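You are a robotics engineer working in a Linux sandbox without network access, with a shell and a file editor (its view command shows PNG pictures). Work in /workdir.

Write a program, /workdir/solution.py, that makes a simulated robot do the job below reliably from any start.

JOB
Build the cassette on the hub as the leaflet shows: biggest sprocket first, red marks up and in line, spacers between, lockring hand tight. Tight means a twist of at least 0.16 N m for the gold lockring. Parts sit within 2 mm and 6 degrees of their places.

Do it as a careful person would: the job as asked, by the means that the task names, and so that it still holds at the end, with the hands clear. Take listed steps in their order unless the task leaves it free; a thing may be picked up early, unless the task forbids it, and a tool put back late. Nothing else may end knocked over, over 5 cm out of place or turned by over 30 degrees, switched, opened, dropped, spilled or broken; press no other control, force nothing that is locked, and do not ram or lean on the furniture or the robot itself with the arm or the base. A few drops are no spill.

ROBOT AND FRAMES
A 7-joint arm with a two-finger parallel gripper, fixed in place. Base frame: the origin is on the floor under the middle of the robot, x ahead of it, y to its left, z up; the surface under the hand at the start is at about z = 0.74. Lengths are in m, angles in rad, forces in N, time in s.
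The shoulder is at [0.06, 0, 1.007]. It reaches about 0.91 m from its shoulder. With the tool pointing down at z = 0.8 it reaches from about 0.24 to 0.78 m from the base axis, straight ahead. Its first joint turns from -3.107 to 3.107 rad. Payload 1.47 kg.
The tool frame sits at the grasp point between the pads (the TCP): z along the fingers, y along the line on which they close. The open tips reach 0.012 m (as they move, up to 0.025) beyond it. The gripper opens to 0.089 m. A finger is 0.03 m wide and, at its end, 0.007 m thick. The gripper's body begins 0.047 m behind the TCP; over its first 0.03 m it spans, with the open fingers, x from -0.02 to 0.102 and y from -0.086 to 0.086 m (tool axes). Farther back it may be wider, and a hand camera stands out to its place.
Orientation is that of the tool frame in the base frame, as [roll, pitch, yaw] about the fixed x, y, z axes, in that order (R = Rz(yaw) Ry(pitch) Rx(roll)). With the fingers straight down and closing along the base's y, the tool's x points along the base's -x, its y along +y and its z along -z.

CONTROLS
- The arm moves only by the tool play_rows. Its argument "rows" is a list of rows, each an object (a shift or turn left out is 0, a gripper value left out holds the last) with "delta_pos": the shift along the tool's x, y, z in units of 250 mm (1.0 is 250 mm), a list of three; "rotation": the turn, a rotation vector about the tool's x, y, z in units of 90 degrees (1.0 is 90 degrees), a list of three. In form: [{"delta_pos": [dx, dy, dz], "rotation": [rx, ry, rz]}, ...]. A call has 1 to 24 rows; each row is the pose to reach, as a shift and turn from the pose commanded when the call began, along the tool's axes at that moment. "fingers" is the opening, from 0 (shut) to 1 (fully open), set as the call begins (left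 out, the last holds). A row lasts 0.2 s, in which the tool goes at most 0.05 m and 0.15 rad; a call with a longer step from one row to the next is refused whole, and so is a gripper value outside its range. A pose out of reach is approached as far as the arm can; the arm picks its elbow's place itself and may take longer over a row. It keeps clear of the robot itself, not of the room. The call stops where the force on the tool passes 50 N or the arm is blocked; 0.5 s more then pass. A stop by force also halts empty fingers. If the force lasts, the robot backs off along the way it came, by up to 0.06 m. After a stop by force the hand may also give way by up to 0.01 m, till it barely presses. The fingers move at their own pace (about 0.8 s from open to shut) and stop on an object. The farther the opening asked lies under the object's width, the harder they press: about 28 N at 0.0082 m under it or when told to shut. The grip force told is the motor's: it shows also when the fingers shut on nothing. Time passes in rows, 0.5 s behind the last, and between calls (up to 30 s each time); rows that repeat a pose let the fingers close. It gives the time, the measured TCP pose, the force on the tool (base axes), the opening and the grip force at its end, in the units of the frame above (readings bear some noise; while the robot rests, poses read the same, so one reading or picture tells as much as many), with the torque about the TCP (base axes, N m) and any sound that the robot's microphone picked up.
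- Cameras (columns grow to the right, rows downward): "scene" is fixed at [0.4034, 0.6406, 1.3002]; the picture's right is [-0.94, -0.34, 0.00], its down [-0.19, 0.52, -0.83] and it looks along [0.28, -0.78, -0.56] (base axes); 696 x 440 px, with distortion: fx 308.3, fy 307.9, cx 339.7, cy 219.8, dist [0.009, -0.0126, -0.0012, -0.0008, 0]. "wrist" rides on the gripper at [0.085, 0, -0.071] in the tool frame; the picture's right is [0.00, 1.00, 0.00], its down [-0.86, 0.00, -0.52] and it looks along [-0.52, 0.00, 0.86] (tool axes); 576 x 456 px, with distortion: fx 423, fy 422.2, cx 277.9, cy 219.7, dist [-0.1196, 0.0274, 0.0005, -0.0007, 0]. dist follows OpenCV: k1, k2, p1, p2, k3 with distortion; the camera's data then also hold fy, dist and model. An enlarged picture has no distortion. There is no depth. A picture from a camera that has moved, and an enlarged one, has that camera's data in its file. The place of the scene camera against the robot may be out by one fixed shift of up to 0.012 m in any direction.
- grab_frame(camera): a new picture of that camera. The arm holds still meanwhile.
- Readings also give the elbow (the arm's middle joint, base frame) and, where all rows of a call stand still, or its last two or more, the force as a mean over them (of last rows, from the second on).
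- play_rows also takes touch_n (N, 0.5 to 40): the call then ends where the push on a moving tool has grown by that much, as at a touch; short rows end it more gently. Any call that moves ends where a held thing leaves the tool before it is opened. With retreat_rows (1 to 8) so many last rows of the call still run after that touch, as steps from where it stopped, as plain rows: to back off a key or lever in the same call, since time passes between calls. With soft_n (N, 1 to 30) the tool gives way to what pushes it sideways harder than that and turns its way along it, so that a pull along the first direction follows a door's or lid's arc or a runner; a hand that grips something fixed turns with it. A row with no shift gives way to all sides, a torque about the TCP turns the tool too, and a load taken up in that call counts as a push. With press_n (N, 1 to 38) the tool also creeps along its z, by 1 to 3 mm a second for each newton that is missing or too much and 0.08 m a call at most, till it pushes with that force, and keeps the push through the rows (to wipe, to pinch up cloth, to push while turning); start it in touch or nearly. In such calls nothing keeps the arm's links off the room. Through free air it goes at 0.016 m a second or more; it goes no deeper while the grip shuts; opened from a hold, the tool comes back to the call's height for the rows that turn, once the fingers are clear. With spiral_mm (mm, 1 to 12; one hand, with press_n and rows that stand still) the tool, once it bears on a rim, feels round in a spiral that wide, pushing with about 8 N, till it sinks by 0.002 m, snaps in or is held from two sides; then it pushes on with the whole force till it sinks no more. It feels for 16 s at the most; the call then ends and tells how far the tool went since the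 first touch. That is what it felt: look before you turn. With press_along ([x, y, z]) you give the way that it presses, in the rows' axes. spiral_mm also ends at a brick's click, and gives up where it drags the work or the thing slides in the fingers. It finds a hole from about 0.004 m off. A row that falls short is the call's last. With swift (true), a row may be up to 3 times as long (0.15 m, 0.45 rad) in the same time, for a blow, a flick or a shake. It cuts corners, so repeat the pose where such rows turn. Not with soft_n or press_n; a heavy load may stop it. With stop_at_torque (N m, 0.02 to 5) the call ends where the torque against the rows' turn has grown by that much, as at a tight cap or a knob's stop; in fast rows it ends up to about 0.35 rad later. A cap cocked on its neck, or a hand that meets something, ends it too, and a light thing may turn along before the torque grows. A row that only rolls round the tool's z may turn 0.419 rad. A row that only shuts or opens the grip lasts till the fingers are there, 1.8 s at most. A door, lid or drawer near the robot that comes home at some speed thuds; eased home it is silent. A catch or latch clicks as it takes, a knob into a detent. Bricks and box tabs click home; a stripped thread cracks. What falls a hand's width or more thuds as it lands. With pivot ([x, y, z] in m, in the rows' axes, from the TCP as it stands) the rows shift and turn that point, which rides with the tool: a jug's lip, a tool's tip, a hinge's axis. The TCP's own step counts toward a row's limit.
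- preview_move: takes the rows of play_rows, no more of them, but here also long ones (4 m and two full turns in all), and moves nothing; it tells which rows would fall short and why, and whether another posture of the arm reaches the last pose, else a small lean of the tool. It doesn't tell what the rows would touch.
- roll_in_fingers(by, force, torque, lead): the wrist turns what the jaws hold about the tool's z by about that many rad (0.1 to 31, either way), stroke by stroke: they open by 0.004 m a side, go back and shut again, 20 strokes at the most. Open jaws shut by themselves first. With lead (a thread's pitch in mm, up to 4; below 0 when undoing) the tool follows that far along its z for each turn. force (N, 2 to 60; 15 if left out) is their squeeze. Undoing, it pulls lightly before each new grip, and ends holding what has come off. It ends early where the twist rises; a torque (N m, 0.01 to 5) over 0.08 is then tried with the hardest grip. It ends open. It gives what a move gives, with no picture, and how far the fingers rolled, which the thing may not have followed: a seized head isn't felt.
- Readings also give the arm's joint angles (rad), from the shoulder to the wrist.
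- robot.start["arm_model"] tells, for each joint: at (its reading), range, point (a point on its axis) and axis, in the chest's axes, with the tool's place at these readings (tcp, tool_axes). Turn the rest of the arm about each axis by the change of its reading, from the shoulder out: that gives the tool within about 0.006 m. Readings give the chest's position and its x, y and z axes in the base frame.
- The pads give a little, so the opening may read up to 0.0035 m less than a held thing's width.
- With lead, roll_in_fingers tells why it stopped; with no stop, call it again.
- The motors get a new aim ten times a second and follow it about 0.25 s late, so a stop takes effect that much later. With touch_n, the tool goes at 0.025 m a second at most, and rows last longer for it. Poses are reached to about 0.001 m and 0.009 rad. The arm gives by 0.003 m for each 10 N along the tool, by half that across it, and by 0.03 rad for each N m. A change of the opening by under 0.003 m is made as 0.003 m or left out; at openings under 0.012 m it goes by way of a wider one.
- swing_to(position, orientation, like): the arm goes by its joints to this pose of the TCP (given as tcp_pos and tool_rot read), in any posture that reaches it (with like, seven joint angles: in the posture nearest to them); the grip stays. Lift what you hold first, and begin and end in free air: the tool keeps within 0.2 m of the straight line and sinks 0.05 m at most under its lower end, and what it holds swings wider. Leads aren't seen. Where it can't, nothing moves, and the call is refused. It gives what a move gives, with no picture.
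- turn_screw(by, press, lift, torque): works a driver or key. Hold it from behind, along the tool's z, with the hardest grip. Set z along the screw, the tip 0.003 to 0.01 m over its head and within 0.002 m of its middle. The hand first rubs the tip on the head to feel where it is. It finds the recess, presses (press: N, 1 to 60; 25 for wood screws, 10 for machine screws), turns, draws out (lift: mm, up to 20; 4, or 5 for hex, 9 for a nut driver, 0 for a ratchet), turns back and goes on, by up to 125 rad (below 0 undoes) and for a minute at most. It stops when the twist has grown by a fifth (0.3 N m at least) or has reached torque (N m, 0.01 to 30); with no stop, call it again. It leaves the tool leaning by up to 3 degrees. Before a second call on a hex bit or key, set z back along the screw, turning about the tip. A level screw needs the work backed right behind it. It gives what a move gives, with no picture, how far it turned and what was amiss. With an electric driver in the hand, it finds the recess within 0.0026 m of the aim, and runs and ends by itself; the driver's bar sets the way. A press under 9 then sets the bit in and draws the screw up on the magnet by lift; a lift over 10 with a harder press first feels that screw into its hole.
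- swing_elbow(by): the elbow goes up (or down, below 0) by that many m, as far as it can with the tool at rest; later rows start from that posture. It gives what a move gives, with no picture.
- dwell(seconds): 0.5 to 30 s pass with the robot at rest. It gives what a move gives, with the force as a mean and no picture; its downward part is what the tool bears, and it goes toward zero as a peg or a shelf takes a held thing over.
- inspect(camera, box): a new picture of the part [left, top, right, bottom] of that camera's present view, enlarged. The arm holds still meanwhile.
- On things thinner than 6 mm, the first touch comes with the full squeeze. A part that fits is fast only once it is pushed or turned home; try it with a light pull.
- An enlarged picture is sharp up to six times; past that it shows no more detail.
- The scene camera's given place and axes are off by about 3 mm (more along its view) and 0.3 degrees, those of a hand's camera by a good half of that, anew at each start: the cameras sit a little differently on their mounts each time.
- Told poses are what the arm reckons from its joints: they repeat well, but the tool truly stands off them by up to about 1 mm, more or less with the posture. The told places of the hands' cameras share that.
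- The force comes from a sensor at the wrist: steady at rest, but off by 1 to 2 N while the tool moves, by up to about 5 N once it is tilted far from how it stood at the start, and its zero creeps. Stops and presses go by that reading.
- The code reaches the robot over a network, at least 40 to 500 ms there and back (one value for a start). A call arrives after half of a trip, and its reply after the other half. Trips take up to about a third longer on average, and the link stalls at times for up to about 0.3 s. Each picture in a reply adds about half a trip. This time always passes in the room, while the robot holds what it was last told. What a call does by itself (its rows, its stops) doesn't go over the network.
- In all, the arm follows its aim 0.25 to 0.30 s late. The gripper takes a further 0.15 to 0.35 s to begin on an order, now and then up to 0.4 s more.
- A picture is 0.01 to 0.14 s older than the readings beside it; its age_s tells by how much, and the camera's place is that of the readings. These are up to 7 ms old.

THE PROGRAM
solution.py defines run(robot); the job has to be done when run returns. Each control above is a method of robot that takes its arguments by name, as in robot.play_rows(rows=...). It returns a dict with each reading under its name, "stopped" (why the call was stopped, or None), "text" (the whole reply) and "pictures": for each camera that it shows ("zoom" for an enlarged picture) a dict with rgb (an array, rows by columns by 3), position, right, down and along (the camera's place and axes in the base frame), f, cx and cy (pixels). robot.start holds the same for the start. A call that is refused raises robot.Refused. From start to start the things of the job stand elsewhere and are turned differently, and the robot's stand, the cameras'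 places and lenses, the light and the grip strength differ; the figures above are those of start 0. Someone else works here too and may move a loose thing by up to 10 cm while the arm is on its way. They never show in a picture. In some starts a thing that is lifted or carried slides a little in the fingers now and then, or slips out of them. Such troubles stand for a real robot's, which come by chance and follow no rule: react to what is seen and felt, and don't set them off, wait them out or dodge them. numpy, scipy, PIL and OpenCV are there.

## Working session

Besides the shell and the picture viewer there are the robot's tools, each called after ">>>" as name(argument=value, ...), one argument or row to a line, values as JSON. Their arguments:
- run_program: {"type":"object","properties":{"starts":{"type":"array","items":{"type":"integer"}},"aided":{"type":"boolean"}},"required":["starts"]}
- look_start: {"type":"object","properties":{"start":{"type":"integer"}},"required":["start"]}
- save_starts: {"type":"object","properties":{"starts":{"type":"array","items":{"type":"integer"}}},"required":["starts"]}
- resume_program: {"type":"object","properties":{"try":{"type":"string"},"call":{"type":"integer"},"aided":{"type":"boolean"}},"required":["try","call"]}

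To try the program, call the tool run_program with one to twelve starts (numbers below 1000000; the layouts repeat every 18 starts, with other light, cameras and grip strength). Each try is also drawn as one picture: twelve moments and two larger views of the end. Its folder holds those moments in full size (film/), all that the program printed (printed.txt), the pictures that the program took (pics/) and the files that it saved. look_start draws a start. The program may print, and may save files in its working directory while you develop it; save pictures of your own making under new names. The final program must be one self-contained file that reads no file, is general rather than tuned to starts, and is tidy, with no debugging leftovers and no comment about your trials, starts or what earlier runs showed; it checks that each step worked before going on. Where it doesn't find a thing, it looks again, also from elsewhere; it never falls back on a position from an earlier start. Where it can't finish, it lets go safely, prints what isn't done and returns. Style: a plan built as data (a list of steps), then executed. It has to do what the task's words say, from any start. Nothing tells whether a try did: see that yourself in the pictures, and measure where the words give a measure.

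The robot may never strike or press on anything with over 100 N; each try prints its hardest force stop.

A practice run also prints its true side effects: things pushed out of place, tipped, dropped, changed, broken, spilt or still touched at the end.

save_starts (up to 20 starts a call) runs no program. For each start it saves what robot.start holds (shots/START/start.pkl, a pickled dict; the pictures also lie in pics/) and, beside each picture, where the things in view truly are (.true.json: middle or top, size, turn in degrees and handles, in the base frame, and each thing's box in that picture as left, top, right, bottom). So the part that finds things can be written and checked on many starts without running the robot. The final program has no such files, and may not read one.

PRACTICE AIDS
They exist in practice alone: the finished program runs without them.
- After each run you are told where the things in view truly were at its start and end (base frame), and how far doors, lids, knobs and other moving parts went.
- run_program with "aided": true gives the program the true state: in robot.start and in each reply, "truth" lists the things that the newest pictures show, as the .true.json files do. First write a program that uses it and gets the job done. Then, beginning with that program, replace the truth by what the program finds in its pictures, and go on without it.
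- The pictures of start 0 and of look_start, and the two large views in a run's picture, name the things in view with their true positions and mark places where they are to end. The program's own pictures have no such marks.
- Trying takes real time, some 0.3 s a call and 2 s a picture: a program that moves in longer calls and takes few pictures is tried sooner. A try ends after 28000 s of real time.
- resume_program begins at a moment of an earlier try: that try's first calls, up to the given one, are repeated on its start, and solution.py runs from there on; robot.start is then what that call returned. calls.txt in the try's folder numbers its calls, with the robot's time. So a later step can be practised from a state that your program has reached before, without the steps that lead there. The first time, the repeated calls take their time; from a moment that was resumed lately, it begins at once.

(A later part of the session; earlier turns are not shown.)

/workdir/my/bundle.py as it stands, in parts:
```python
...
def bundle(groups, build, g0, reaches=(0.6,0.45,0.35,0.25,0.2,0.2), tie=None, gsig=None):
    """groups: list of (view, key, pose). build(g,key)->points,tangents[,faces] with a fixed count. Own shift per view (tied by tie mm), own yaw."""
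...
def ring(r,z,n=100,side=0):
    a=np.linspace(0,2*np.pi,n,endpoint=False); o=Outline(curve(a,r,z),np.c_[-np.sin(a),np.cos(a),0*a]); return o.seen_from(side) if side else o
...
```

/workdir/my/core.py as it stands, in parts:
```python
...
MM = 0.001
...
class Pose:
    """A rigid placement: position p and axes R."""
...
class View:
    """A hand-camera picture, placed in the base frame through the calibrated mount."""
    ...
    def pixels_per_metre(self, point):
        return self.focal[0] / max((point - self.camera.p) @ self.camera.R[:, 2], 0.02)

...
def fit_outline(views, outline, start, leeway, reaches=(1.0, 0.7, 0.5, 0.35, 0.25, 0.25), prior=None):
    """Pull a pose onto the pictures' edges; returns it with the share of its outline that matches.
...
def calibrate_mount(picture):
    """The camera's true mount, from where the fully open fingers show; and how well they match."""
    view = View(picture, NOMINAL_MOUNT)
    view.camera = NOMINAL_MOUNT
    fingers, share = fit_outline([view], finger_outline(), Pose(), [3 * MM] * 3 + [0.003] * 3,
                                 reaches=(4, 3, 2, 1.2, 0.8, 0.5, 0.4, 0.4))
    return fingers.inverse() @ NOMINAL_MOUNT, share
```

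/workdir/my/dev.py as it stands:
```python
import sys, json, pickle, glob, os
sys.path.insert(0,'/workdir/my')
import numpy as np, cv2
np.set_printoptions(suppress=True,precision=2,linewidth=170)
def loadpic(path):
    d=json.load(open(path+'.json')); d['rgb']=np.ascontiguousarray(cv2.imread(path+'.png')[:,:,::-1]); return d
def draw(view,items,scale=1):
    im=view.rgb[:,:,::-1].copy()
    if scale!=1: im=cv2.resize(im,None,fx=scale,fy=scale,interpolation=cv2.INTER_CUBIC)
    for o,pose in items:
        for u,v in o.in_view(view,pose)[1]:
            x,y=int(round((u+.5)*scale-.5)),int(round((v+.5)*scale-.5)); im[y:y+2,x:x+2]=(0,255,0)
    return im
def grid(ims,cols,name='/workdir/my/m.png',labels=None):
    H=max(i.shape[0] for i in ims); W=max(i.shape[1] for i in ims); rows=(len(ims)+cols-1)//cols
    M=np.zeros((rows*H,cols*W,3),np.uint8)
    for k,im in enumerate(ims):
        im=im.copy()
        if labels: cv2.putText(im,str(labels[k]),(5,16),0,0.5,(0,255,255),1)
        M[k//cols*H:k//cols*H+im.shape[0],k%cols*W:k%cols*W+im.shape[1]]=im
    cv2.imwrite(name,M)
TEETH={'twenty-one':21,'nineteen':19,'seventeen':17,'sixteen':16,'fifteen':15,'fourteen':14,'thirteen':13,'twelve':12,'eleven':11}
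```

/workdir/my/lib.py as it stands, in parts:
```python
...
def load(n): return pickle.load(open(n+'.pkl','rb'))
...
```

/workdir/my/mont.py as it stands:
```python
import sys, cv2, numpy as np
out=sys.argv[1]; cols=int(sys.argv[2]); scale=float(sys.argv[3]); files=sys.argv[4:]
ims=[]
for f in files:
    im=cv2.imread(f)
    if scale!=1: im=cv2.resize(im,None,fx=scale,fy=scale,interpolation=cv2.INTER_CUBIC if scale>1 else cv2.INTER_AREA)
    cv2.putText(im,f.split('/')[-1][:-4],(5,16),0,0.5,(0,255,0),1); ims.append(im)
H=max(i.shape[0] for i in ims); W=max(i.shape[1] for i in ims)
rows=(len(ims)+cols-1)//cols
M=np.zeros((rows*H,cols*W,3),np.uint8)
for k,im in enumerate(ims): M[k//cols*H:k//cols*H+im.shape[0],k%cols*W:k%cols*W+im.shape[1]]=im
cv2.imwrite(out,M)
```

View /workdir/start0/pics/000_scene.png

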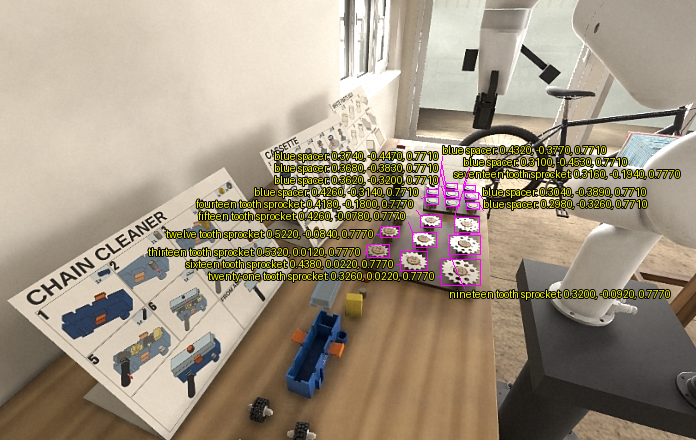

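View /workdir/start0/pics/000_wrist.png

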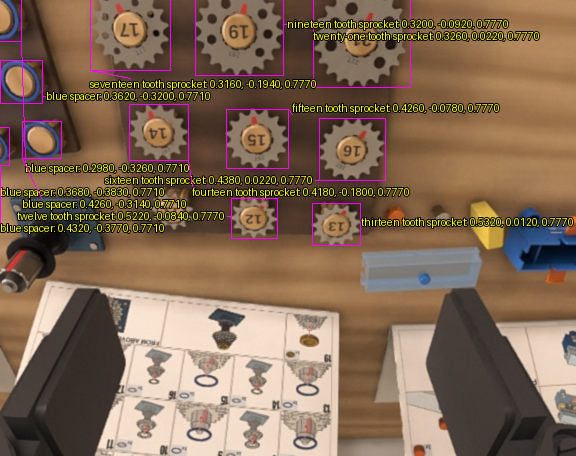

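```bash
cd /workdir; python3 my/mont.py my/m.png 3 1 runs/005_start0/hub0z.png runs/005_start0/hub1z.png runs/005_start0/hub4z.png runs/005_start0/lock0z.png runs/005_start0/lock1z.png runs/005_start0/lock2z.png; cat my/g8.py; cat my/e3.py; cat my/g7.py
```

```text
from bundle import *
R='/workdir/runs/005_start0/'
ld=lambda n:pickle.load(open(R+n+'.pkl','rb'))
mount,_=calibrate_mount(ld('fing100'))
U=np.array([0,0.062,0.11,0.158,0.2,0.24,0.3,0.39,0.5])
def spr(g,N):
    H=np.r_[2.0,g[:8]]; u=np.array([0,.04,.08,.1,.125,.145,.17,.19,.22,.27,.33,.36,.42,.47]); u=np.r_[-u[1:],u]
    f=lambda u:curve(((u[None]+np.arange(N)[:,None])*2*np.pi/N).ravel(),np.tile(pitch_radius(N)/MM+np.interp(abs(u),U,H),N),0)
    return Outline(f(u),unit(f(u+1e-4)-f(u-1e-4)))+splines(*g[8:12],0)
G=[]
for nm,N,c,yaw in (('s11',11,[0.5128,-0.1747,0.7755],163.3),('s15',15,[0.426,-0.0755,0.7758],-173.97),('s21',21,[0.3252,0.0235,0.7762],162.4)):
    for i in range(3):
        v=View(ld(f'{nm}{i}'),mount)
        P,sh=fit_outline([v],sprocket_outline(N),Pose(c,turn_z(np.radians(yaw))),[.01]*3+[.002,.002,.1],reaches=(1,.7,.5,.35,.25,.25))
        G.append((View(ld(f'{nm}{i}z'),mount),N,P))
g,P,m=bundle(G,spr,[2.0,1.1,0,-1.3,-2.1,-2.92,-3.6,-3.85,16.3,17.45,8,13]); print(g,m)
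for p in P: print(p.p*1000,np.degrees(p.yaw).round(2),np.degrees(p.R[:2,2]))
ims=[]
# spacer
def spa(g,k): return ring(g[0],0)+ring(g[1],0,side=1)+ring(g[2],0,side=-1)+ring(g[3],-g[4],side=1)+ring(g[0],-g[4],side=-1)
P0=Pose([0.3636,-0.3167,0.7709]); G=[(View(ld(f'sp{i}z'),mount),0,P0) for i in range(3)]
g,P,m=bundle(G,spa,[17.5,20.6,20.75,20.75,2.56],tie=0.15,reaches=(.8,.6,.45,.35,.25,.2,.2)); print('spacer',g,m)
for p in P: print(p.p*1000,np.degrees(p.R[:2,2]))
ims+=[draw(v,[(spa(g,0),p)]) for (v,_,_),p in zip(G,P)]
# lockring
def lock(g,k): return ring(g[0],0)+ring(g[1],-g[2])+ring(g[3],0)+ring(g[4],-g[5])+ring(g[1],-g[6],side=-1)
P0=Pose([0.4397,-0.4395,0.7605]); G=[(View(ld(f'lock{i}z'),mount),0,P0) for i in range(3)]
o=ring(10,-.5)+ring(17.7,-.3)
P0,sh=fit_outline([v for v,_,_ in G],o,P0,[.01]*3+[.001]*3,reaches=(4,3,2,1.5,1,.7,.5)); print(P0.p,sh); G=[(v,0,P0) for v,_,_ in G]
g,P,m=bundle(G,lock,[10.5,10,.5,17.4,17.8,.4,12],tie=0.15,reaches=(.6,.45,.35,.25,.2,.2)); print('lock',g,m)
for p in P: print(p.p*1000,np.degrees(p.R[:2,2]))
ims+=[draw(v,[(lock(g,0),p)]) for (v,_,_),p in zip(G,P)]
def hub(g,k): return ring(g[0],g[1],50)+ring(g[2],g[3],70)+ring(g[4],g[5],70)+ring(g[6],0)+splines(g[7],g[8],g[9],g[10],-g[11])+splines(g[12],g[13],g[14],g[15],0)
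G=[]
for i in range(1,6):
    v=View(ld(f'hub{i}z'),mount)
    P0,sh=fit_outline([v],ring(5,12.8,50)+ring(7.7,8.8,70)+ring(15.25,0),Pose([0.5538,-0.3372,0.8558],turn_z(np.pi)),[.002]*3+[.001]*3,reaches=(1.5,1,.7,.5,.35)); print(i,P0.p*1000,sh)
    G.append((v,0,P0))
g,P,m=bundle(G,hub,[5,12.8,7.7,8.8,8.5,8,15.25,16.1,17.2,10,15,.6,15.7,16.7,11.5,16.5],reaches=(.45,.35,.25,.2,.2),gsig=np.r_[[9]*6,0.001,[9]*9]); print('hub',g,m)
for p in P: print(p.p*1000,np.degrees(p.yaw).round(2),np.degrees(p.R[:2,2]))
ims+=[draw(v,[(hub(g,0),p)]) for (v,_,_),p in zip(G,P)]
grid(ims,3)
def run(robot):
    a=Arm(robot)
    def shot(name,X,k):
        pic=robot.grab_frame(camera='wrist')['pictures']['wrist']; save(name,pic)
        z=zoom(robot,pic,X,k); save(name+'z',z); a.show(name)
    h=-np.pi/2
    a.swing([0.45,-0.2,1.05],h); a.show('swing'); print(a.last['text'])
    R=down(h)
    hub=np.array([0.554,-0.339,0.85])
    f=np.array([np.cos(h),np.sin(h),0]); l=np.array([-np.sin(h),np.cos(h),0])
    for i,(df,dl,dz,k) in enumerate([(0.08,0,0.07,4),(0.0,0,0.05,3.5),(0.04,0.05,0.07,4),(0.04,-0.05,0.07,4),(0.06,0,0.035,3),(0.0,0,0.028,3)]):
        p=hub+f*df+l*dl+[0,0,dz]
        a.go(p,R); a.show(f'  aim {p}')
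        shot(f'hub{i}',hub,k)
    p=a.p.copy()
    for d in [0.0002,0.0002,0.0002,-0.0002,-0.0002,-0.0002,0.0005,-0.0005,0.001,-0.001]:
        a.shift([d,0,0]); print(d,a.p-p,a.last['tool_rot'])
    for d in [0.0002,0.0002,-0.0002,-0.0002,0.0005,-0.0005]:
        a.shift([0,d,0]); print(d,a.p-p,a.last['tool_rot'])
    for d in [0.003,0.003,-0.003,-0.003,0.01,-0.01]:
        a.shift([0,0,0],turn=d); print(d,a.p-p,a.last['tool_rot'])
    a.take(robot.dwell(seconds=1)); a.show('dwell')
    a.go(a.p+[0,0,0.05],R)
    for nm,X,k in [('lock',[0.439,-0.440,0.76],4),('sp',[0.362,-0.32,0.771],3.5),('s11',[0.516,-0.18,0.777],3.2),('s15',[0.426,-0.078,0.777],2.4),('s21',[0.326,0.022,0.777],1.8)]:
        X=np.array(X)
        a.go([a.p[0],a.p[1],0.92],R); a.go([X[0],X[1],0.92],R)
        for i,(df,dl,dz) in enumerate([(0.05,0,0.07),(-0.02,0,0.06),(0.02,0.04,0.07)]):
            a.go(X+f*df+l*dl*(-1 if nm in('lock','sp') else 1)+[0,0,dz],R)
            shot(f'{nm}{i}',X,k)
    # finger tip reach, felt on the bench
    a.go([0.42,0.17,0.86],R); a.go([0.42,0.17,0.78],R)
    for w in [1.0,0.9,0.8,0.7,0.6,0.5,0.45,0.35,0.0]:
        a.grip(w); a.show(f'grip {w}')
        pic=robot.grab_frame(camera='wrist')['pictures']['wrist']; save(f'fing{int(w*100)}',pic)
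        a.go([0.42,0.17,0.745],R,step=0.0015,touch_n=3); a.show(' touch')
        a.take(robot.dwell(seconds=0.5)); a.show(' dwell')
        a.go([0.42,0.17,0.775],R)
from dev import *
from core import *
R='/workdir/runs/005_start0/'
ld=lambda n:pickle.load(open(R+n+'.pkl','rb'))
mount,_=calibrate_mount(ld('fing100'))
out=np.full((1200,1800,3),255,np.uint8); row=0
for nm,N,c,yaw in (('s11',11,[0.5128,-0.1747,0.7755],163.3),('s15',15,[0.426,-0.0755,0.7758],-173.9)):
    o=sprocket_outline(N)
    for i in range(3):
        v=View(ld(f'{nm}{i}'),mount)
        P,sh=fit_outline([v],o,Pose(c,turn_z(np.radians(yaw))),[.01]*3+[.02,.02,.1],reaches=(1,.7,.5,.35,.25,.25))
        v=View(ld(f'{nm}{i}z'),mount)
        P2,sh=fit_outline([v],o,P,[.01]*3+[.02,.02,.1],reaches=(.7,.5,.35,.25,.25))
        print(nm,i,P.p*1000,P2.p*1000,np.degrees([P.yaw,P2.yaw]),sh)
        pts,px,n=o.in_view(v,P2); s=v.pixels_per_metre(P.p)
        d,st=nearest_edges(v,px,n,0.0006*s)
        a=np.degrees(np.arctan2(pts[:,1],pts[:,0]))%360; r=np.hypot(pts[:,0],pts[:,1])
        y0=100+200*row; row+=1; cv2.line(out,(0,y0),(1800,y0),(200,200,200))
        for k in (-1,1): cv2.line(out,(0,y0+k*40),(1800,y0+k*40),(230,230,230))
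        for aa,rr,dd in zip(a,r,d/s*1000): cv2.circle(out,(int(aa*5),int(y0+dd*200)),2,(0,0,255) if rr>0.0177 else (255,0,0) if rr>0.0175 else (0,160,0) if rr<0.01645 else (0,0,0),-1)
cv2.imwrite('m.png',out)
```

View /workdir/my/m.png

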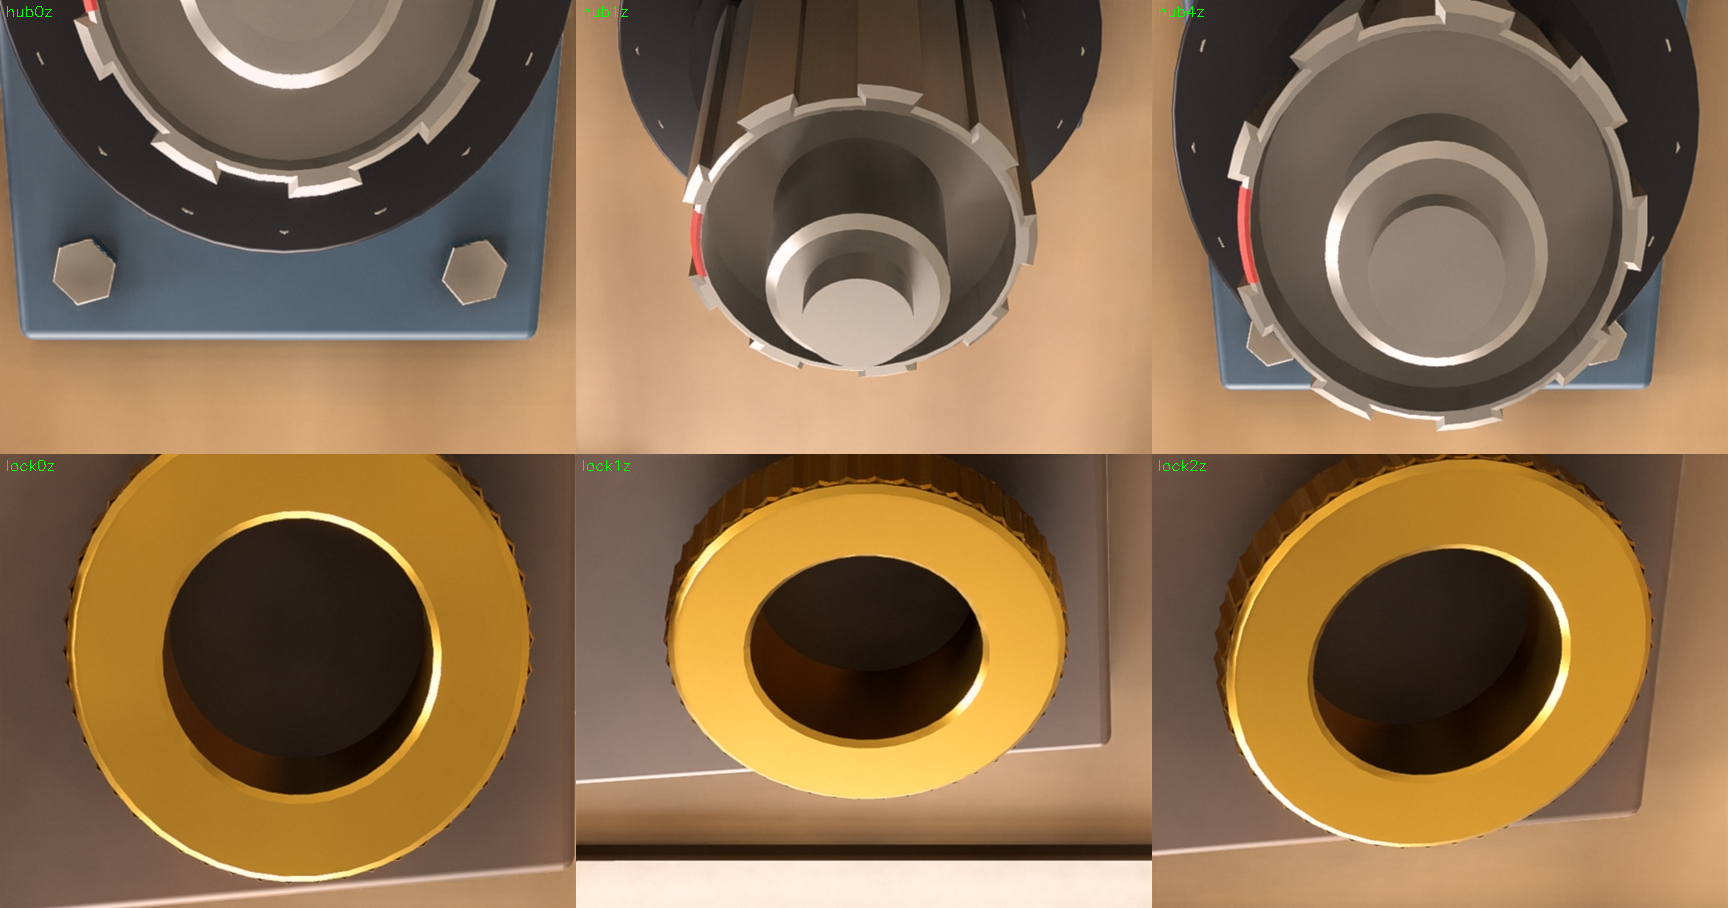

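```bash
cd /workdir/my; cat > g9.py <<'EOF'
from bundle import *
import lib
R='/workdir/runs/005_start0/'
ld=lambda n:pickle.load(open(R+n+'.pkl','rb'))
mount,_=calibrate_mount(ld('fing100'))
vs=[View(ld(f'lock{i}z'),mount) for i in range(3)]
def ray(v,uv):
    d=v.camera.R@np.r_[(np.array(uv)-v.centre)/v.focal,1]; return d/np.linalg.norm(d)
A=np.zeros((3,3));b=np.zeros(3)
for v,uv in zip(vs,[(299,657-454),(866-576,648-454),(1439-1152,660-454)]):
    d=ray(v,uv); M=np.eye(3)-np.outer(d,d); A+=M; b+=M@v.camera.p
c=np.linalg.solve(A,b); print(c)
s=vs[0].pixels_per_metre(c); print((529-70)/2/s,(441-163)/2/s)
P0=Pose(c)
ro=(529-70)/2/s/MM; ri=(441-163)/2/s/MM
P0,sh=fit_outline(vs,ring(ri,0)+ring(ro-.5,0),P0,[.01]*3+[.001]*3,reaches=(2,1.5,1,.7,.5)); print(P0.p,sh); G=[(v,0,P0) for v in vs]
def lock(g,k): return ring(g[0],0)+ring(g[1],-g[2])+ring(g[3],0)+ring(g[4],-g[5])+ring(g[1],-g[6],side=-1)
g,P,m=bundle(G,lock,[ri,ri-.5,.5,ro-.6,ro,.5,12],tie=0.15,reaches=(.6,.45,.35,.25,.2,.2)); print('lock',g,m)
for p in P: print(p.p*1000,np.degrees(p.R[:2,2]))
ims=[draw(v,[(lock(g,0)+ring(g[4]+.2,-8,side=1),p)]) for (v,_,_),p in zip(G,P)]
for n in ('lock35z','lock89z','leaf3'):
    ims.append(cv2.imread(f'/workdir/runs/004_start0/{n}.png'))
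grid(ims,3)
EOF
python3 g9.py
```

```text
[ 0.44 -0.44  0.76]
0.019839315796094503 0.012015969044257672
[ 0.44 -0.44  0.76] 0.46517557934858966
lock [12.36 11.7   0.62 19.25 19.99  0.62 11.91] 0.01846110750721256
[ 440.43 -438.1   759.29] [ 0.17 -0.05]
[ 439.84 -438.09  759.26] [ 0.22 -0.16]
[ 440.17 -438.24  759.34] [ 0.2  -0.13]
```

View /workdir/my/m.png

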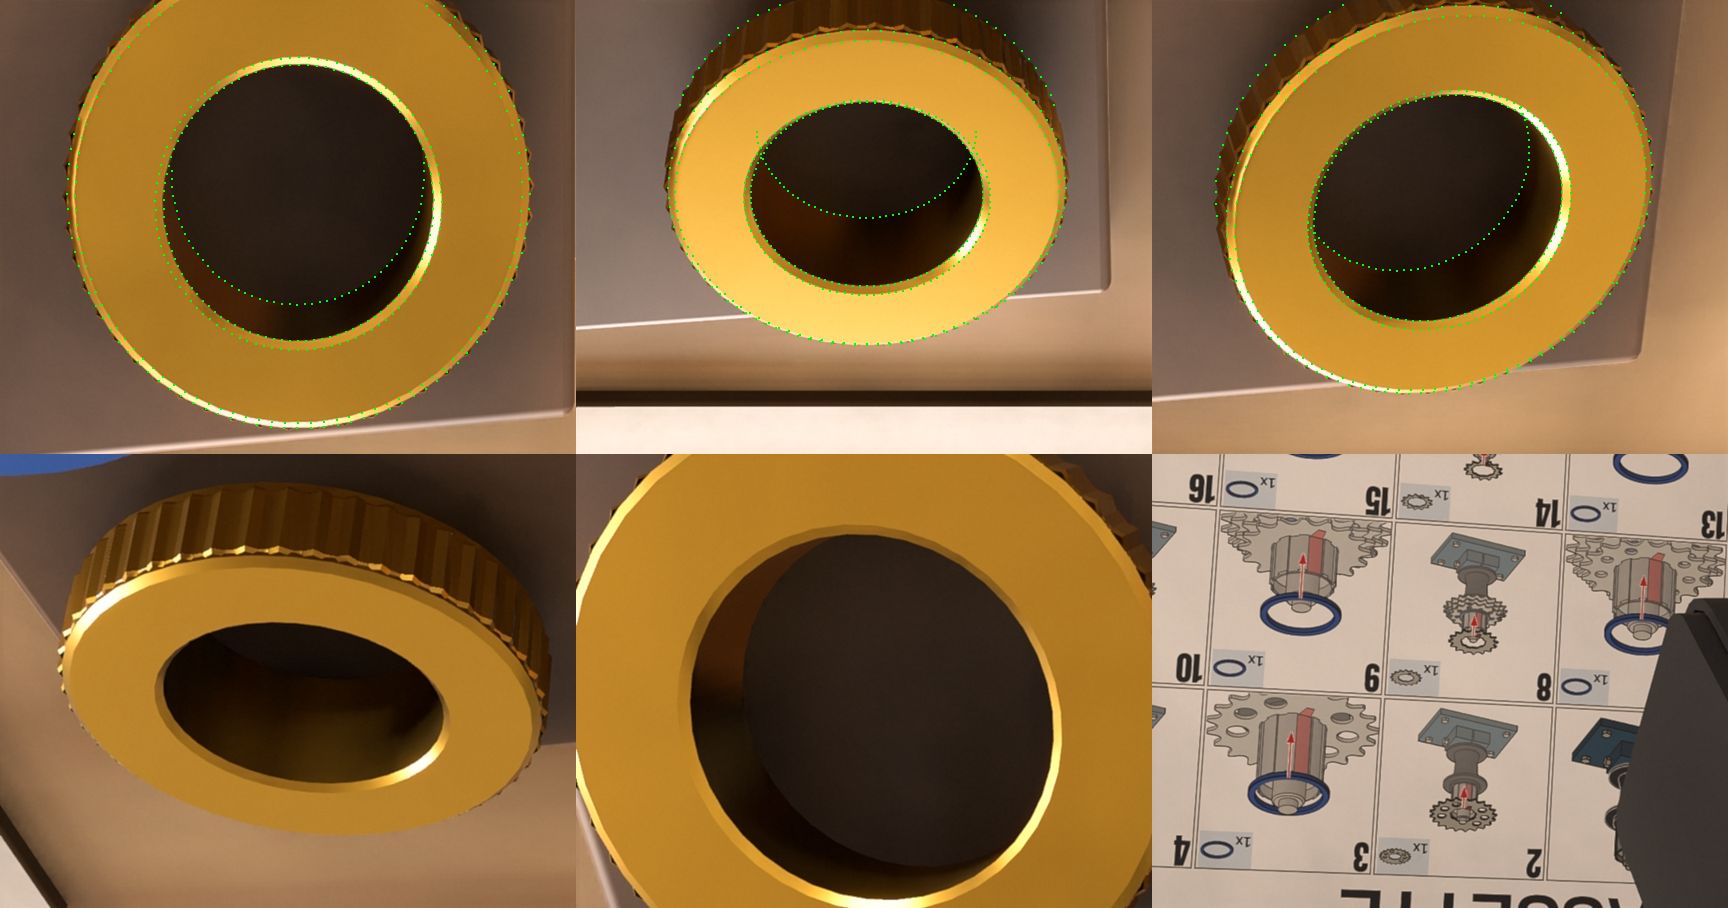

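```bash
cd /workdir; cat runs/006_start0/printed.txt | cut -c1-130 | head -150
```

```text
start 5.5 [0. 0. 0.] [2. 1. 1.] [-0.541, 0.136, 0.024, 1.927, -0.002, 1.08, -2.089]
move [0.05, 0, 0] 6.8 [-0.2 -0.1  0. ] [2. 1. 0.] [-0.508, 0.283, 0.04, 1.733, -0.01, 1.127, -2.037]
   dwell 8.2 [-0.2  0.1 -0.1] [ 2. -2.  1.] [-0.508, 0.281, 0.04, 1.735, -0.01, 1.126, -2.037]
   dwell 9.5 [-0.2  0.1 -0.1] [ 2. -2.  1.] [-0.508, 0.281, 0.04, 1.735, -0.01, 1.126, -2.037]
   dwell 10.9 [-0.2  0.1 -0.1] [ 2. -2.  1.] [-0.51, 0.281, 0.04, 1.735, -0.01, 1.126, -2.037]
   dwell 12.3 [-0.2  0.1 -0.1] [ 2. -2.  1.] [-0.508, 0.281, 0.04, 1.735, -0.01, 1.126, -2.037]
move [0, -0.05, 0] 13.6 [-0.3 -0.  -0.2] [3. 1. 0.] [-0.562, 0.367, 0.014, 1.614, -0.002, 1.162, -2.121]
   dwell 14.9 [-0.3  0.2  0.9] [2. 1. 1.] [-0.562, 0.365, 0.014, 1.614, -0.003, 1.162, -2.119]
   dwell 16.3 [-0.3  0.2  0.8] [2. 1. 1.] [-0.562, 0.365, 0.014, 1.614, -0.003, 1.162, -2.119]
   dwell 17.6 [-0.3  0.2  0.8] [2. 1. 1.] [-0.562, 0.365, 0.014, 1.614, -0.003, 1.162, -2.119]
   dwell 19.0 [-0.3  0.2  0.8] [2. 1. 1.] [-0.562, 0.365, 0.014, 1.614, -0.003, 1.162, -2.119]
move [0, 0, -0.03] 20.3 [-0.2  0.1  0.8] [2. 1. 1.] [-0.562, 0.389, 0.014, 1.667, -0.003, 1.086, -2.119]
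   dwell 21.6 [-0.4  0.3  0.7] [2. 1. 1.] [-0.562, 0.387, 0.014, 1.669, -0.003, 1.086, -2.119]
   dwell 23.0 [-0.4  0.3  0.7] [2. 1. 1.] [-0.562, 0.387, 0.014, 1.669, -0.003, 1.086, -2.119]
   dwell 24.4 [-0.4  0.3  0.7] [2. 1. 1.] [-0.562, 0.387, 0.014, 1.669, -0.003, 1.086, -2.119]
   dwell 25.7 [-0.4  0.3  0.7] [2. 1. 1.] [-0.562, 0.387, 0.014, 1.669, -0.003, 1.086, -2.119]
move [-0.02, 0.02, 0] 27.0 [-0.4  0.2  0.7] [ 2. -2.  1.] [-0.555, 0.297, 0.019, 1.801, -0.003, 1.044, -2.108]
   dwell 28.3 [-0.4  0.1  0.6] [ 2. -2.  1.] [-0.555, 0.297, 0.019, 1.799, -0.003, 1.045, -2.107]
   dwell 29.7 [-0.4  0.1  0.6] [2. 1. 1.] [-0.555, 0.297, 0.019, 1.799, -0.003, 1.045, -2.107]
   dwell 31.1 [-0.4  0.1  0.6] [ 2. -2.  1.] [-0.555, 0.297, 0.019, 1.799, -0.003, 1.045, -2.107]
   dwell 32.4 [-0.5  0.1  0.6] [ 2. -2.  1.] [-0.555, 0.297, 0.019, 1.799, -0.003, 1.045, -2.107]
move [0.02, -0.02, 0] 33.7 [-0.3 -0.5 -0.1] [2. 1. 0.] [-0.564, 0.391, 0.014, 1.665, -0.003, 1.086, -2.119]
   dwell 35.1 [-0.3 -0.2 -0.1] [2. 1. 1.] [-0.562, 0.389, 0.014, 1.669, -0.003, 1.084, -2.119]
   dwell 36.4 [-0.3 -0.2 -0.1] [2. 1. 1.] [-0.562, 0.389, 0.014, 1.669, -0.003, 1.084, -2.119]
   dwell 37.8 [-0.3 -0.2 -0.1] [2. 1. 1.] [-0.562, 0.389, 0.014, 1.669, -0.003, 1.084, -2.119]
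   dwell 39.2 [-0.3 -0.2 -0.1] [2. 1. 1.] [-0.562, 0.389, 0.014, 1.669, -0.003, 1.084, -2.119]
ax0 cmd 0.3 40.2 [0. 0. 0.] [2. 1. 1.] [-0.562, 0.389, 0.014, 1.669, -0.003, 1.084, -2.119]
ax0 cmd 0.6 41.3 [0. 0. 0.] [2. 1. 1.] [-0.562, 0.389, 0.014, 1.669, -0.003, 1.084, -2.119]
ax0 cmd 0.9 42.4 [1.1 0.5 0. ] [ 2. -2.  1.] [-0.562, 0.391, 0.014, 1.665, -0.003, 1.086, -2.117]
ax0 cmd 1.2 43.5 [ 1.1  0.6 -0.1] [2. 1. 1.] [-0.562, 0.391, 0.014, 1.665, -0.003, 1.086, -2.117]
ax0 cmd 1.5 44.6 [ 1.1  0.6 -0.1] [2. 1. 1.] [-0.562, 0.391, 0.014, 1.665, -0.003, 1.086, -2.117]
ax0 cmd 1.8 45.7 [ 1.1  0.6 -0.1] [2. 1. 1.] [-0.562, 0.391, 0.014, 1.665, -0.003, 1.086, -2.117]
ax0 cmd 2.1 46.8 [2.3 0.  0.2] [2. 1. 1.] [-0.56, 0.396, 0.014, 1.658, -0.005, 1.087, -2.117]
ax0 cmd 2.4 47.9 [ 2.3 -0.1  0.3] [2. 1. 1.] [-0.56, 0.396, 0.014, 1.658, -0.005, 1.087, -2.117]
ax0 cmd 2.7 49.0 [ 2.3 -0.1  0.3] [2. 1. 1.] [-0.56, 0.396, 0.014, 1.658, -0.005, 1.087, -2.117]
ax0 cmd 3.0 50.0 [3.3 0.4 0. ] [2. 1. 1.] [-0.56, 0.398, 0.016, 1.655, -0.005, 1.089, -2.115]
ax0 cmd 2.7 51.1 [ 2.6 -0.1  0. ] [2. 1. 1.] [-0.56, 0.396, 0.014, 1.658, -0.005, 1.087, -2.117]
ax0 cmd 2.4 52.2 [ 2.5 -0.2  0. ] [2. 1. 1.] [-0.56, 0.396, 0.014, 1.658, -0.005, 1.087, -2.117]
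ax0 cmd 2.1 53.3 [ 2.5 -0.2  0. ] [2. 1. 1.] [-0.56, 0.396, 0.014, 1.658, -0.005, 1.087, -2.117]
ax0 cmd 1.8 54.3 [ 2.5 -0.2  0. ] [2. 1. 1.] [-0.56, 0.396, 0.014, 1.658, -0.005, 1.087, -2.117]
ax0 cmd 1.5 55.4 [1.1 0.4 0.4] [ 2. -2.  1.] [-0.562, 0.391, 0.014, 1.665, -0.003, 1.086, -2.117]
ax0 cmd 1.2 56.5 [1.1 0.5 0.3] [2. 1. 1.] [-0.562, 0.391, 0.014, 1.665, -0.003, 1.086, -2.117]
ax0 cmd 0.9 57.6 [1.1 0.5 0.3] [2. 1. 1.] [-0.562, 0.391, 0.014, 1.665, -0.003, 1.086, -2.117]
ax0 cmd 0.6 58.7 [1.1 0.5 0.3] [2. 1. 1.] [-0.562, 0.391, 0.014, 1.665, -0.003, 1.086, -2.117]
ax0 cmd 0.3 59.8 [0.  0.1 0.2] [2. 1. 0.] [-0.562, 0.389, 0.014, 1.669, -0.003, 1.084, -2.119]
ax0 cmd -0.0 60.8 [0.1 0.2 0.2] [2. 1. 1.] [-0.562, 0.389, 0.014, 1.669, -0.003, 1.084, -2.119]
ax0 cmd -0.3 61.9 [0.1 0.2 0.2] [2. 1. 1.] [-0.562, 0.389, 0.014, 1.669, -0.003, 1.084, -2.119]
ax0 cmd -0.6 63.0 [-0.9 -0.3  0.2] [2. 1. 0.] [-0.564, 0.387, 0.014, 1.67, -0.003, 1.084, -2.121]
ax0 cmd -0.9 64.1 [-0.7 -0.1  0.2] [2. 1. 1.] [-0.564, 0.387, 0.014, 1.67, -0.003, 1.084, -2.121]
ax0 cmd -1.2 65.1 [-0.8 -0.2  0.2] [2. 1. 1.] [-0.564, 0.387, 0.014, 1.67, -0.003, 1.084, -2.121]
ax0 cmd -0.9 66.2 [-0.7 -0.1  0.2] [2. 1. 1.] [-0.564, 0.387, 0.014, 1.67, -0.003, 1.084, -2.121]
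ax0 cmd -0.6 67.3 [-0.7 -0.1  0.2] [2. 1. 1.] [-0.564, 0.387, 0.014, 1.67, -0.003, 1.084, -2.121]
ax0 cmd -0.3 68.4 [-0.8 -0.2  0.2] [2. 1. 1.] [-0.564, 0.387, 0.014, 1.67, -0.003, 1.084, -2.121]
ax0 cmd -0.0 69.5 [0.3 0.2 0.3] [2. 1. 1.] [-0.562, 0.389, 0.014, 1.667, -0.003, 1.084, -2.119]
ax1 cmd 0.3 70.6 [-0.1 -0.1  0. ] [2. 1. 1.] [-0.562, 0.389, 0.014, 1.669, -0.003, 1.084, -2.119]
ax1 cmd 0.6 71.6 [-0.6  0.9 -0.1] [2. 1. 1.] [-0.562, 0.387, 0.014, 1.672, -0.003, 1.084, -2.119]
ax1 cmd 0.9 72.7 [-0.6  0.8 -0.1] [2. 1. 1.] [-0.562, 0.387, 0.014, 1.672, -0.003, 1.084, -2.119]
ax1 cmd 1.2 73.8 [-0.7  0.8 -0.1] [2. 1. 1.] [-0.562, 0.387, 0.014, 1.672, -0.003, 1.084, -2.119]
ax1 cmd 1.5 74.9 [-0.7  0.8 -0.1] [2. 1. 1.] [-0.562, 0.387, 0.014, 1.672, -0.003, 1.084, -2.119]
ax1 cmd 1.8 76.0 [-0.7  1.9 -0.3] [2. 1. 1.] [-0.56, 0.384, 0.016, 1.676, -0.005, 1.082, -2.117]
ax1 cmd 2.1 77.1 [-0.7  1.7 -0.2] [2. 1. 1.] [-0.56, 0.384, 0.016, 1.676, -0.003, 1.082, -2.117]
ax1 cmd 2.4 78.2 [0.2 2.2 0. ] [2. 1. 1.] [-0.56, 0.386, 0.016, 1.672, -0.005, 1.084, -2.115]
ax1 cmd 2.7 79.2 [-0.4  3.1 -0.5] [2. 1. 1.] [-0.559, 0.384, 0.016, 1.677, -0.005, 1.082, -2.114]
ax1 cmd 3.0 80.3 [-0.4  3.  -0.3] [2. 1. 1.] [-0.559, 0.384, 0.016, 1.676, -0.005, 1.082, -2.114]
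ax1 cmd 2.7 81.4 [-0.4  3.  -0.3] [2. 1. 1.] [-0.559, 0.384, 0.016, 1.677, -0.005, 1.082, -2.114]
ax1 cmd 2.4 82.5 [-0.4  3.  -0.3] [2. 1. 1.] [-0.559, 0.384, 0.016, 1.677, -0.005, 1.082, -2.114]
ax1 cmd 2.1 83.5 [ 0.1  2.2 -0.3] [ 2. -2.  1.] [-0.56, 0.386, 0.016, 1.672, -0.005, 1.082, -2.115]
ax1 cmd 1.8 84.6 [ 0.1  2.3 -0.3] [2. 1. 1.] [-0.56, 0.386, 0.016, 1.672, -0.005, 1.082, -2.115]
ax1 cmd 1.5 85.7 [ 0.1  2.3 -0.3] [2. 1. 1.] [-0.56, 0.386, 0.016, 1.672, -0.005, 1.082, -2.115]
ax1 cmd 1.2 86.8 [-0.6  0.6 -0.3] [2. 1. 0.] [-0.562, 0.387, 0.014, 1.672, -0.003, 1.084, -2.119]
ax1 cmd 0.9 87.8 [-0.6  0.8 -0.3] [2. 1. 1.] [-0.562, 0.387, 0.014, 1.672, -0.003, 1.084, -2.119]
ax1 cmd 0.6 88.9 [-0.6  0.8 -0.3] [2. 1. 1.] [-0.562, 0.387, 0.014, 1.672, -0.003, 1.084, -2.119]
ax1 cmd 0.3 90.0 [-0.6  0.8 -0.3] [2. 1. 1.] [-0.562, 0.387, 0.014, 1.672, -0.003, 1.084, -2.119]
ax1 cmd -0.0 91.1 [-0.4 -0.2 -0.1] [2. 1. 1.] [-0.562, 0.389, 0.014, 1.667, -0.003, 1.084, -2.119]
ax1 cmd -0.3 92.1 [-0.3 -0.1 -0.1] [2. 1. 1.] [-0.562, 0.389, 0.014, 1.669, -0.003, 1.084, -2.119]
ax1 cmd -0.6 93.2 [-0.3  0.  -0.1] [2. 1. 1.] [-0.562, 0.389, 0.014, 1.669, -0.003, 1.084, -2.119]
ax1 cmd -0.9 94.3 [-0.2 -0.2 -0.1] [2. 1. 1.] [-0.562, 0.391, 0.014, 1.667, -0.003, 1.086, -2.119]
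ax1 cmd -1.2 95.5 [ 0.4 -1.2 -0.2] [2. 1. 1.] [-0.564, 0.393, 0.014, 1.663, -0.003, 1.086, -2.121]
ax1 cmd -0.9 96.6 [ 0.4 -1.2 -0.2] [2. 1. 1.] [-0.564, 0.393, 0.014, 1.663, -0.003, 1.086, -2.121]
ax1 cmd -0.6 97.7 [-0.2 -0.3 -0.2] [ 2. -2.  1.] [-0.562, 0.389, 0.014, 1.667, -0.003, 1.084, -2.119]
ax1 cmd -0.3 98.8 [-0.2 -0.4 -0.2] [2. 1. 1.] [-0.562, 0.389, 0.014, 1.667, -0.003, 1.084, -2.119]
ax1 cmd -0.0 99.8 [-0.2 -0.4 -0.2] [2. 1. 1.] [-0.562, 0.389, 0.014, 1.667, -0.003, 1.084, -2.119]
ax2 cmd 0.3 100.9 [0. 0. 0.] [2. 1. 1.] [-0.562, 0.389, 0.014, 1.667, -0.003, 1.084, -2.119]
ax2 cmd 0.6 102.0 [-0.1  0.2  1. ] [ 2. -2.  1.] [-0.562, 0.389, 0.014, 1.665, -0.003, 1.087, -2.119]
ax2 cmd 0.9 103.1 [-0.1  0.2  0.9] [2. 1. 1.] [-0.562, 0.389, 0.014, 1.667, -0.003, 1.087, -2.119]
ax2 cmd 1.2 104.2 [-0.1  0.2  0.9] [2. 1. 1.] [-0.562, 0.389, 0.014, 1.665, -0.003, 1.087, -2.119]
ax2 cmd 1.5 105.3 [-0.1  0.3  2.1] [2. 1. 1.] [-0.562, 0.387, 0.014, 1.665, -0.003, 1.089, -2.119]
ax2 cmd 1.8 106.3 [-0.1  0.3  2. ] [2. 1. 1.] [-0.562, 0.387, 0.014, 1.665, -0.003, 1.089, -2.119]
ax2 cmd 2.1 107.4 [-0.1  0.2  2. ] [2. 1. 1.] [-0.562, 0.387, 0.014, 1.665, -0.003, 1.089, -2.119]
ax2 cmd 2.4 108.5 [-0.1  0.   3. ] [2. 1. 1.] [-0.562, 0.387, 0.014, 1.663, -0.003, 1.093, -2.119]
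ax2 cmd 2.7 109.6 [-0.1  0.   3. ] [2. 1. 1.] [-0.562, 0.387, 0.014, 1.663, -0.003, 1.093, -2.119]
ax2 cmd 3.0 110.7 [-0.1  0.   3. ] [2. 1. 1.] [-0.562, 0.387, 0.014, 1.663, -0.003, 1.093, -2.119]
ax2 cmd 2.7 111.7 [-0.1  0.   3. ] [2. 1. 1.] [-0.562, 0.387, 0.014, 1.663, -0.003, 1.093, -2.119]
ax2 cmd 2.4 112.9 [-0.1  0.   3. ] [2. 1. 1.] [-0.562, 0.387, 0.014, 1.663, -0.003, 1.093, -2.119]
ax2 cmd 2.1 114.0 [-0.1  0.   3. ] [2. 1. 1.] [-0.562, 0.387, 0.014, 1.663, -0.003, 1.093, -2.119]
ax2 cmd 1.8 115.1 [0.  0.2 1.9] [2. 1. 1.] [-0.562, 0.387, 0.014, 1.665, -0.003, 1.089, -2.119]
ax2 cmd 1.5 116.2 [0.  0.2 2. ] [2. 1. 1.] [-0.562, 0.387, 0.014, 1.663, -0.003, 1.089, -2.119]
ax2 cmd 1.2 117.2 [0.  0.2 2. ] [2. 1. 1.] [-0.562, 0.387, 0.014, 1.663, -0.003, 1.089, -2.119]
ax2 cmd 0.9 118.3 [-0.1 -0.1  1. ] [2. 1. 1.] [-0.564, 0.389, 0.014, 1.665, -0.003, 1.087, -2.119]
ax2 cmd 0.6 119.4 [0. 0. 1.] [2. 1. 1.] [-0.564, 0.389, 0.014, 1.665, -0.003, 1.087, -2.119]
ax2 cmd 0.3 120.5 [0. 0. 1.] [2. 1. 1.] [-0.562, 0.389, 0.014, 1.665, -0.003, 1.087, -2.119]
ax2 cmd -0.0 121.5 [-0.2  0.2  0. ] [2. 1. 1.] [-0.564, 0.389, 0.014, 1.667, -0.003, 1.086, -2.119]
ax2 cmd -0.3 122.6 [-0.2  0.2  0. ] [2. 1. 1.] [-0.564, 0.389, 0.014, 1.667, -0.003, 1.084, -2.119]
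ax2 cmd -0.6 123.7 [-0.3  0.2  0. ] [2. 1. 1.] [-0.564, 0.389, 0.014, 1.667, -0.003, 1.084, -2.119]
ax2 cmd -0.9 124.8 [-0.2  0.2  0. ] [2. 1. 1.] [-0.564, 0.389, 0.014, 1.667, -0.003, 1.084, -2.119]
ax2 cmd -1.2 125.8 [-0.1  0.  -1.1] [2. 1. 1.] [-0.564, 0.391, 0.014, 1.669, -0.003, 1.082, -2.119]
ax2 cmd -0.9 126.9 [ 0.  0. -1.] [2. 1. 1.] [-0.564, 0.391, 0.014, 1.669, -0.003, 1.082, -2.119]
ax2 cmd -0.6 128.0 [-0.1  0.1  0.1] [ 2. -2.  1.] [-0.564, 0.389, 0.014, 1.667, -0.003, 1.084, -2.119]
ax2 cmd -0.3 129.1 [-0.1  0.1  0. ] [2. 1. 1.] [-0.564, 0.389, 0.014, 1.667, -0.003, 1.086, -2.119]
ax2 cmd -0.0 130.1 [-0.1  0.1  0. ] [2. 1. 1.] [-0.564, 0.389, 0.014, 1.667, -0.003, 1.086, -2.119]
yaw cmd 2 131.2 [-0.1  0.1  0. ] [2. 1. 1.] [-0.564, 0.389, 0.014, 1.667, -0.003, 1.086, -2.119]
yaw cmd 4 132.3 [-0.1  0.1  0. ] [2. 1. 1.] [-0.564, 0.389, 0.014, 1.667, -0.003, 1.086, -2.119]
yaw cmd 6 133.4 [-0.1  0.1  0. ] [2. 1. 1.] [-0.564, 0.389, 0.014, 1.667, -0.003, 1.086, -2.119]
yaw cmd 8 134.4 [-0.1  0.1  0.1] [ 2.  1. 10.] [-0.564, 0.389, 0.016, 1.667, -0.005, 1.086, -2.128]
yaw cmd 10 135.5 [-0.1  0.1  0.1] [ 2.  1. 10.] [-0.564, 0.389, 0.016, 1.667, -0.005, 1.086, -2.128]
yaw cmd 12 136.6 [-0.1  0.1  0. ] [ 2.  1. 10.] [-0.564, 0.389, 0.016, 1.667, -0.005, 1.086, -2.128]
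yaw cmd 14 137.7 [-0.1  0.1  0.1] [ 2.  1. 10.] [-0.564, 0.389, 0.016, 1.667, -0.005, 1.086, -2.128]
yaw cmd 16 138.8 [-0.1  0.1  0. ] [ 2.  0. 19.] [-0.565, 0.389, 0.017, 1.667, -0.005, 1.086, -2.136]
yaw cmd 18 139.8 [-0.1  0.   0.1] [ 2.  0. 19.] [-0.565, 0.389, 0.017, 1.667, -0.005, 1.086, -2.136]
yaw cmd 20 140.9 [-0.1  0.   0.1] [ 2.  0. 19.] [-0.565, 0.389, 0.017, 1.667, -0.005, 1.086, -2.136]
yaw cmd 18 142.0 [-0.1  0.   0.1] [ 2.  0. 19.] [-0.565, 0.389, 0.017, 1.667, -0.005, 1.086, -2.136]
yaw cmd 16 143.1 [-0.1  0.   0.1] [ 2.  0. 19.] [-0.565, 0.389, 0.017, 1.667, -0.005, 1.086, -2.136]
yaw cmd 14 144.2 [-0.1  0.   0.1] [ 2.  0. 19.] [-0.565, 0.389, 0.017, 1.667, -0.005, 1.086, -2.136]
yaw cmd 12 145.2 [-0.1  0.   0.1] [1. 1. 9.] [-0.564, 0.389, 0.016, 1.667, -0.005, 1.086, -2.128]
yaw cmd 10 146.3 [-0.1  0.   0.1] [ 1.  1. 11.] [-0.564, 0.389, 0.016, 1.667, -0.005, 1.086, -2.128]
yaw cmd 8 147.4 [-0.1  0.   0.1] [ 1.  1. 11.] [-0.564, 0.389, 0.016, 1.667, -0.005, 1.086, -2.128]
yaw cmd 6 148.5 [-0.1  0.   0.1] [ 1.  1. 11.] [-0.564, 0.389, 0.016, 1.667, -0.005, 1.086, -2.128]
yaw cmd 4 149.6 [-0.1  0.   0.1] [ 2. -0.  0.] [-0.564, 0.389, 0.014, 1.667, -0.003, 1.086, -2.119]
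yaw cmd 2 150.7 [-0.1  0.   0.1] [ 2. -0.  2.] [-0.564, 0.389, 0.014, 1.667, -0.003, 1.084, -2.119]
yaw cmd 0 151.8 [-0.1  0.   0.1] [ 2. -0.  2.] [-0.564, 0.389, 0.014, 1.667, -0.003, 1.084, -2.119]
yaw cmd -2 152.9 [-0.1  0.   0.1] [ 2. -0.  2.] [-0.564, 0.389, 0.014, 1.667, -0.003, 1.084, -2.119]
yaw cmd -4 153.9 [-0.1  0.   0.1] [ 2. -0.  2.] [-0.564, 0.389, 0.014, 1.667, -0.003, 1.084, -2.119]
yaw cmd -6 155.0 [-0.1  0.   0.1] [ 2.  1. -7.] [-0.562, 0.389, 0.012, 1.667, -0.003, 1.084, -2.112]
yaw cmd -8 156.1 [-0.1  0.   0.1] [ 2.  1. -7.] [-0.562, 0.389, 0.014, 1.667, -0.003, 1.084, -2.112]
```

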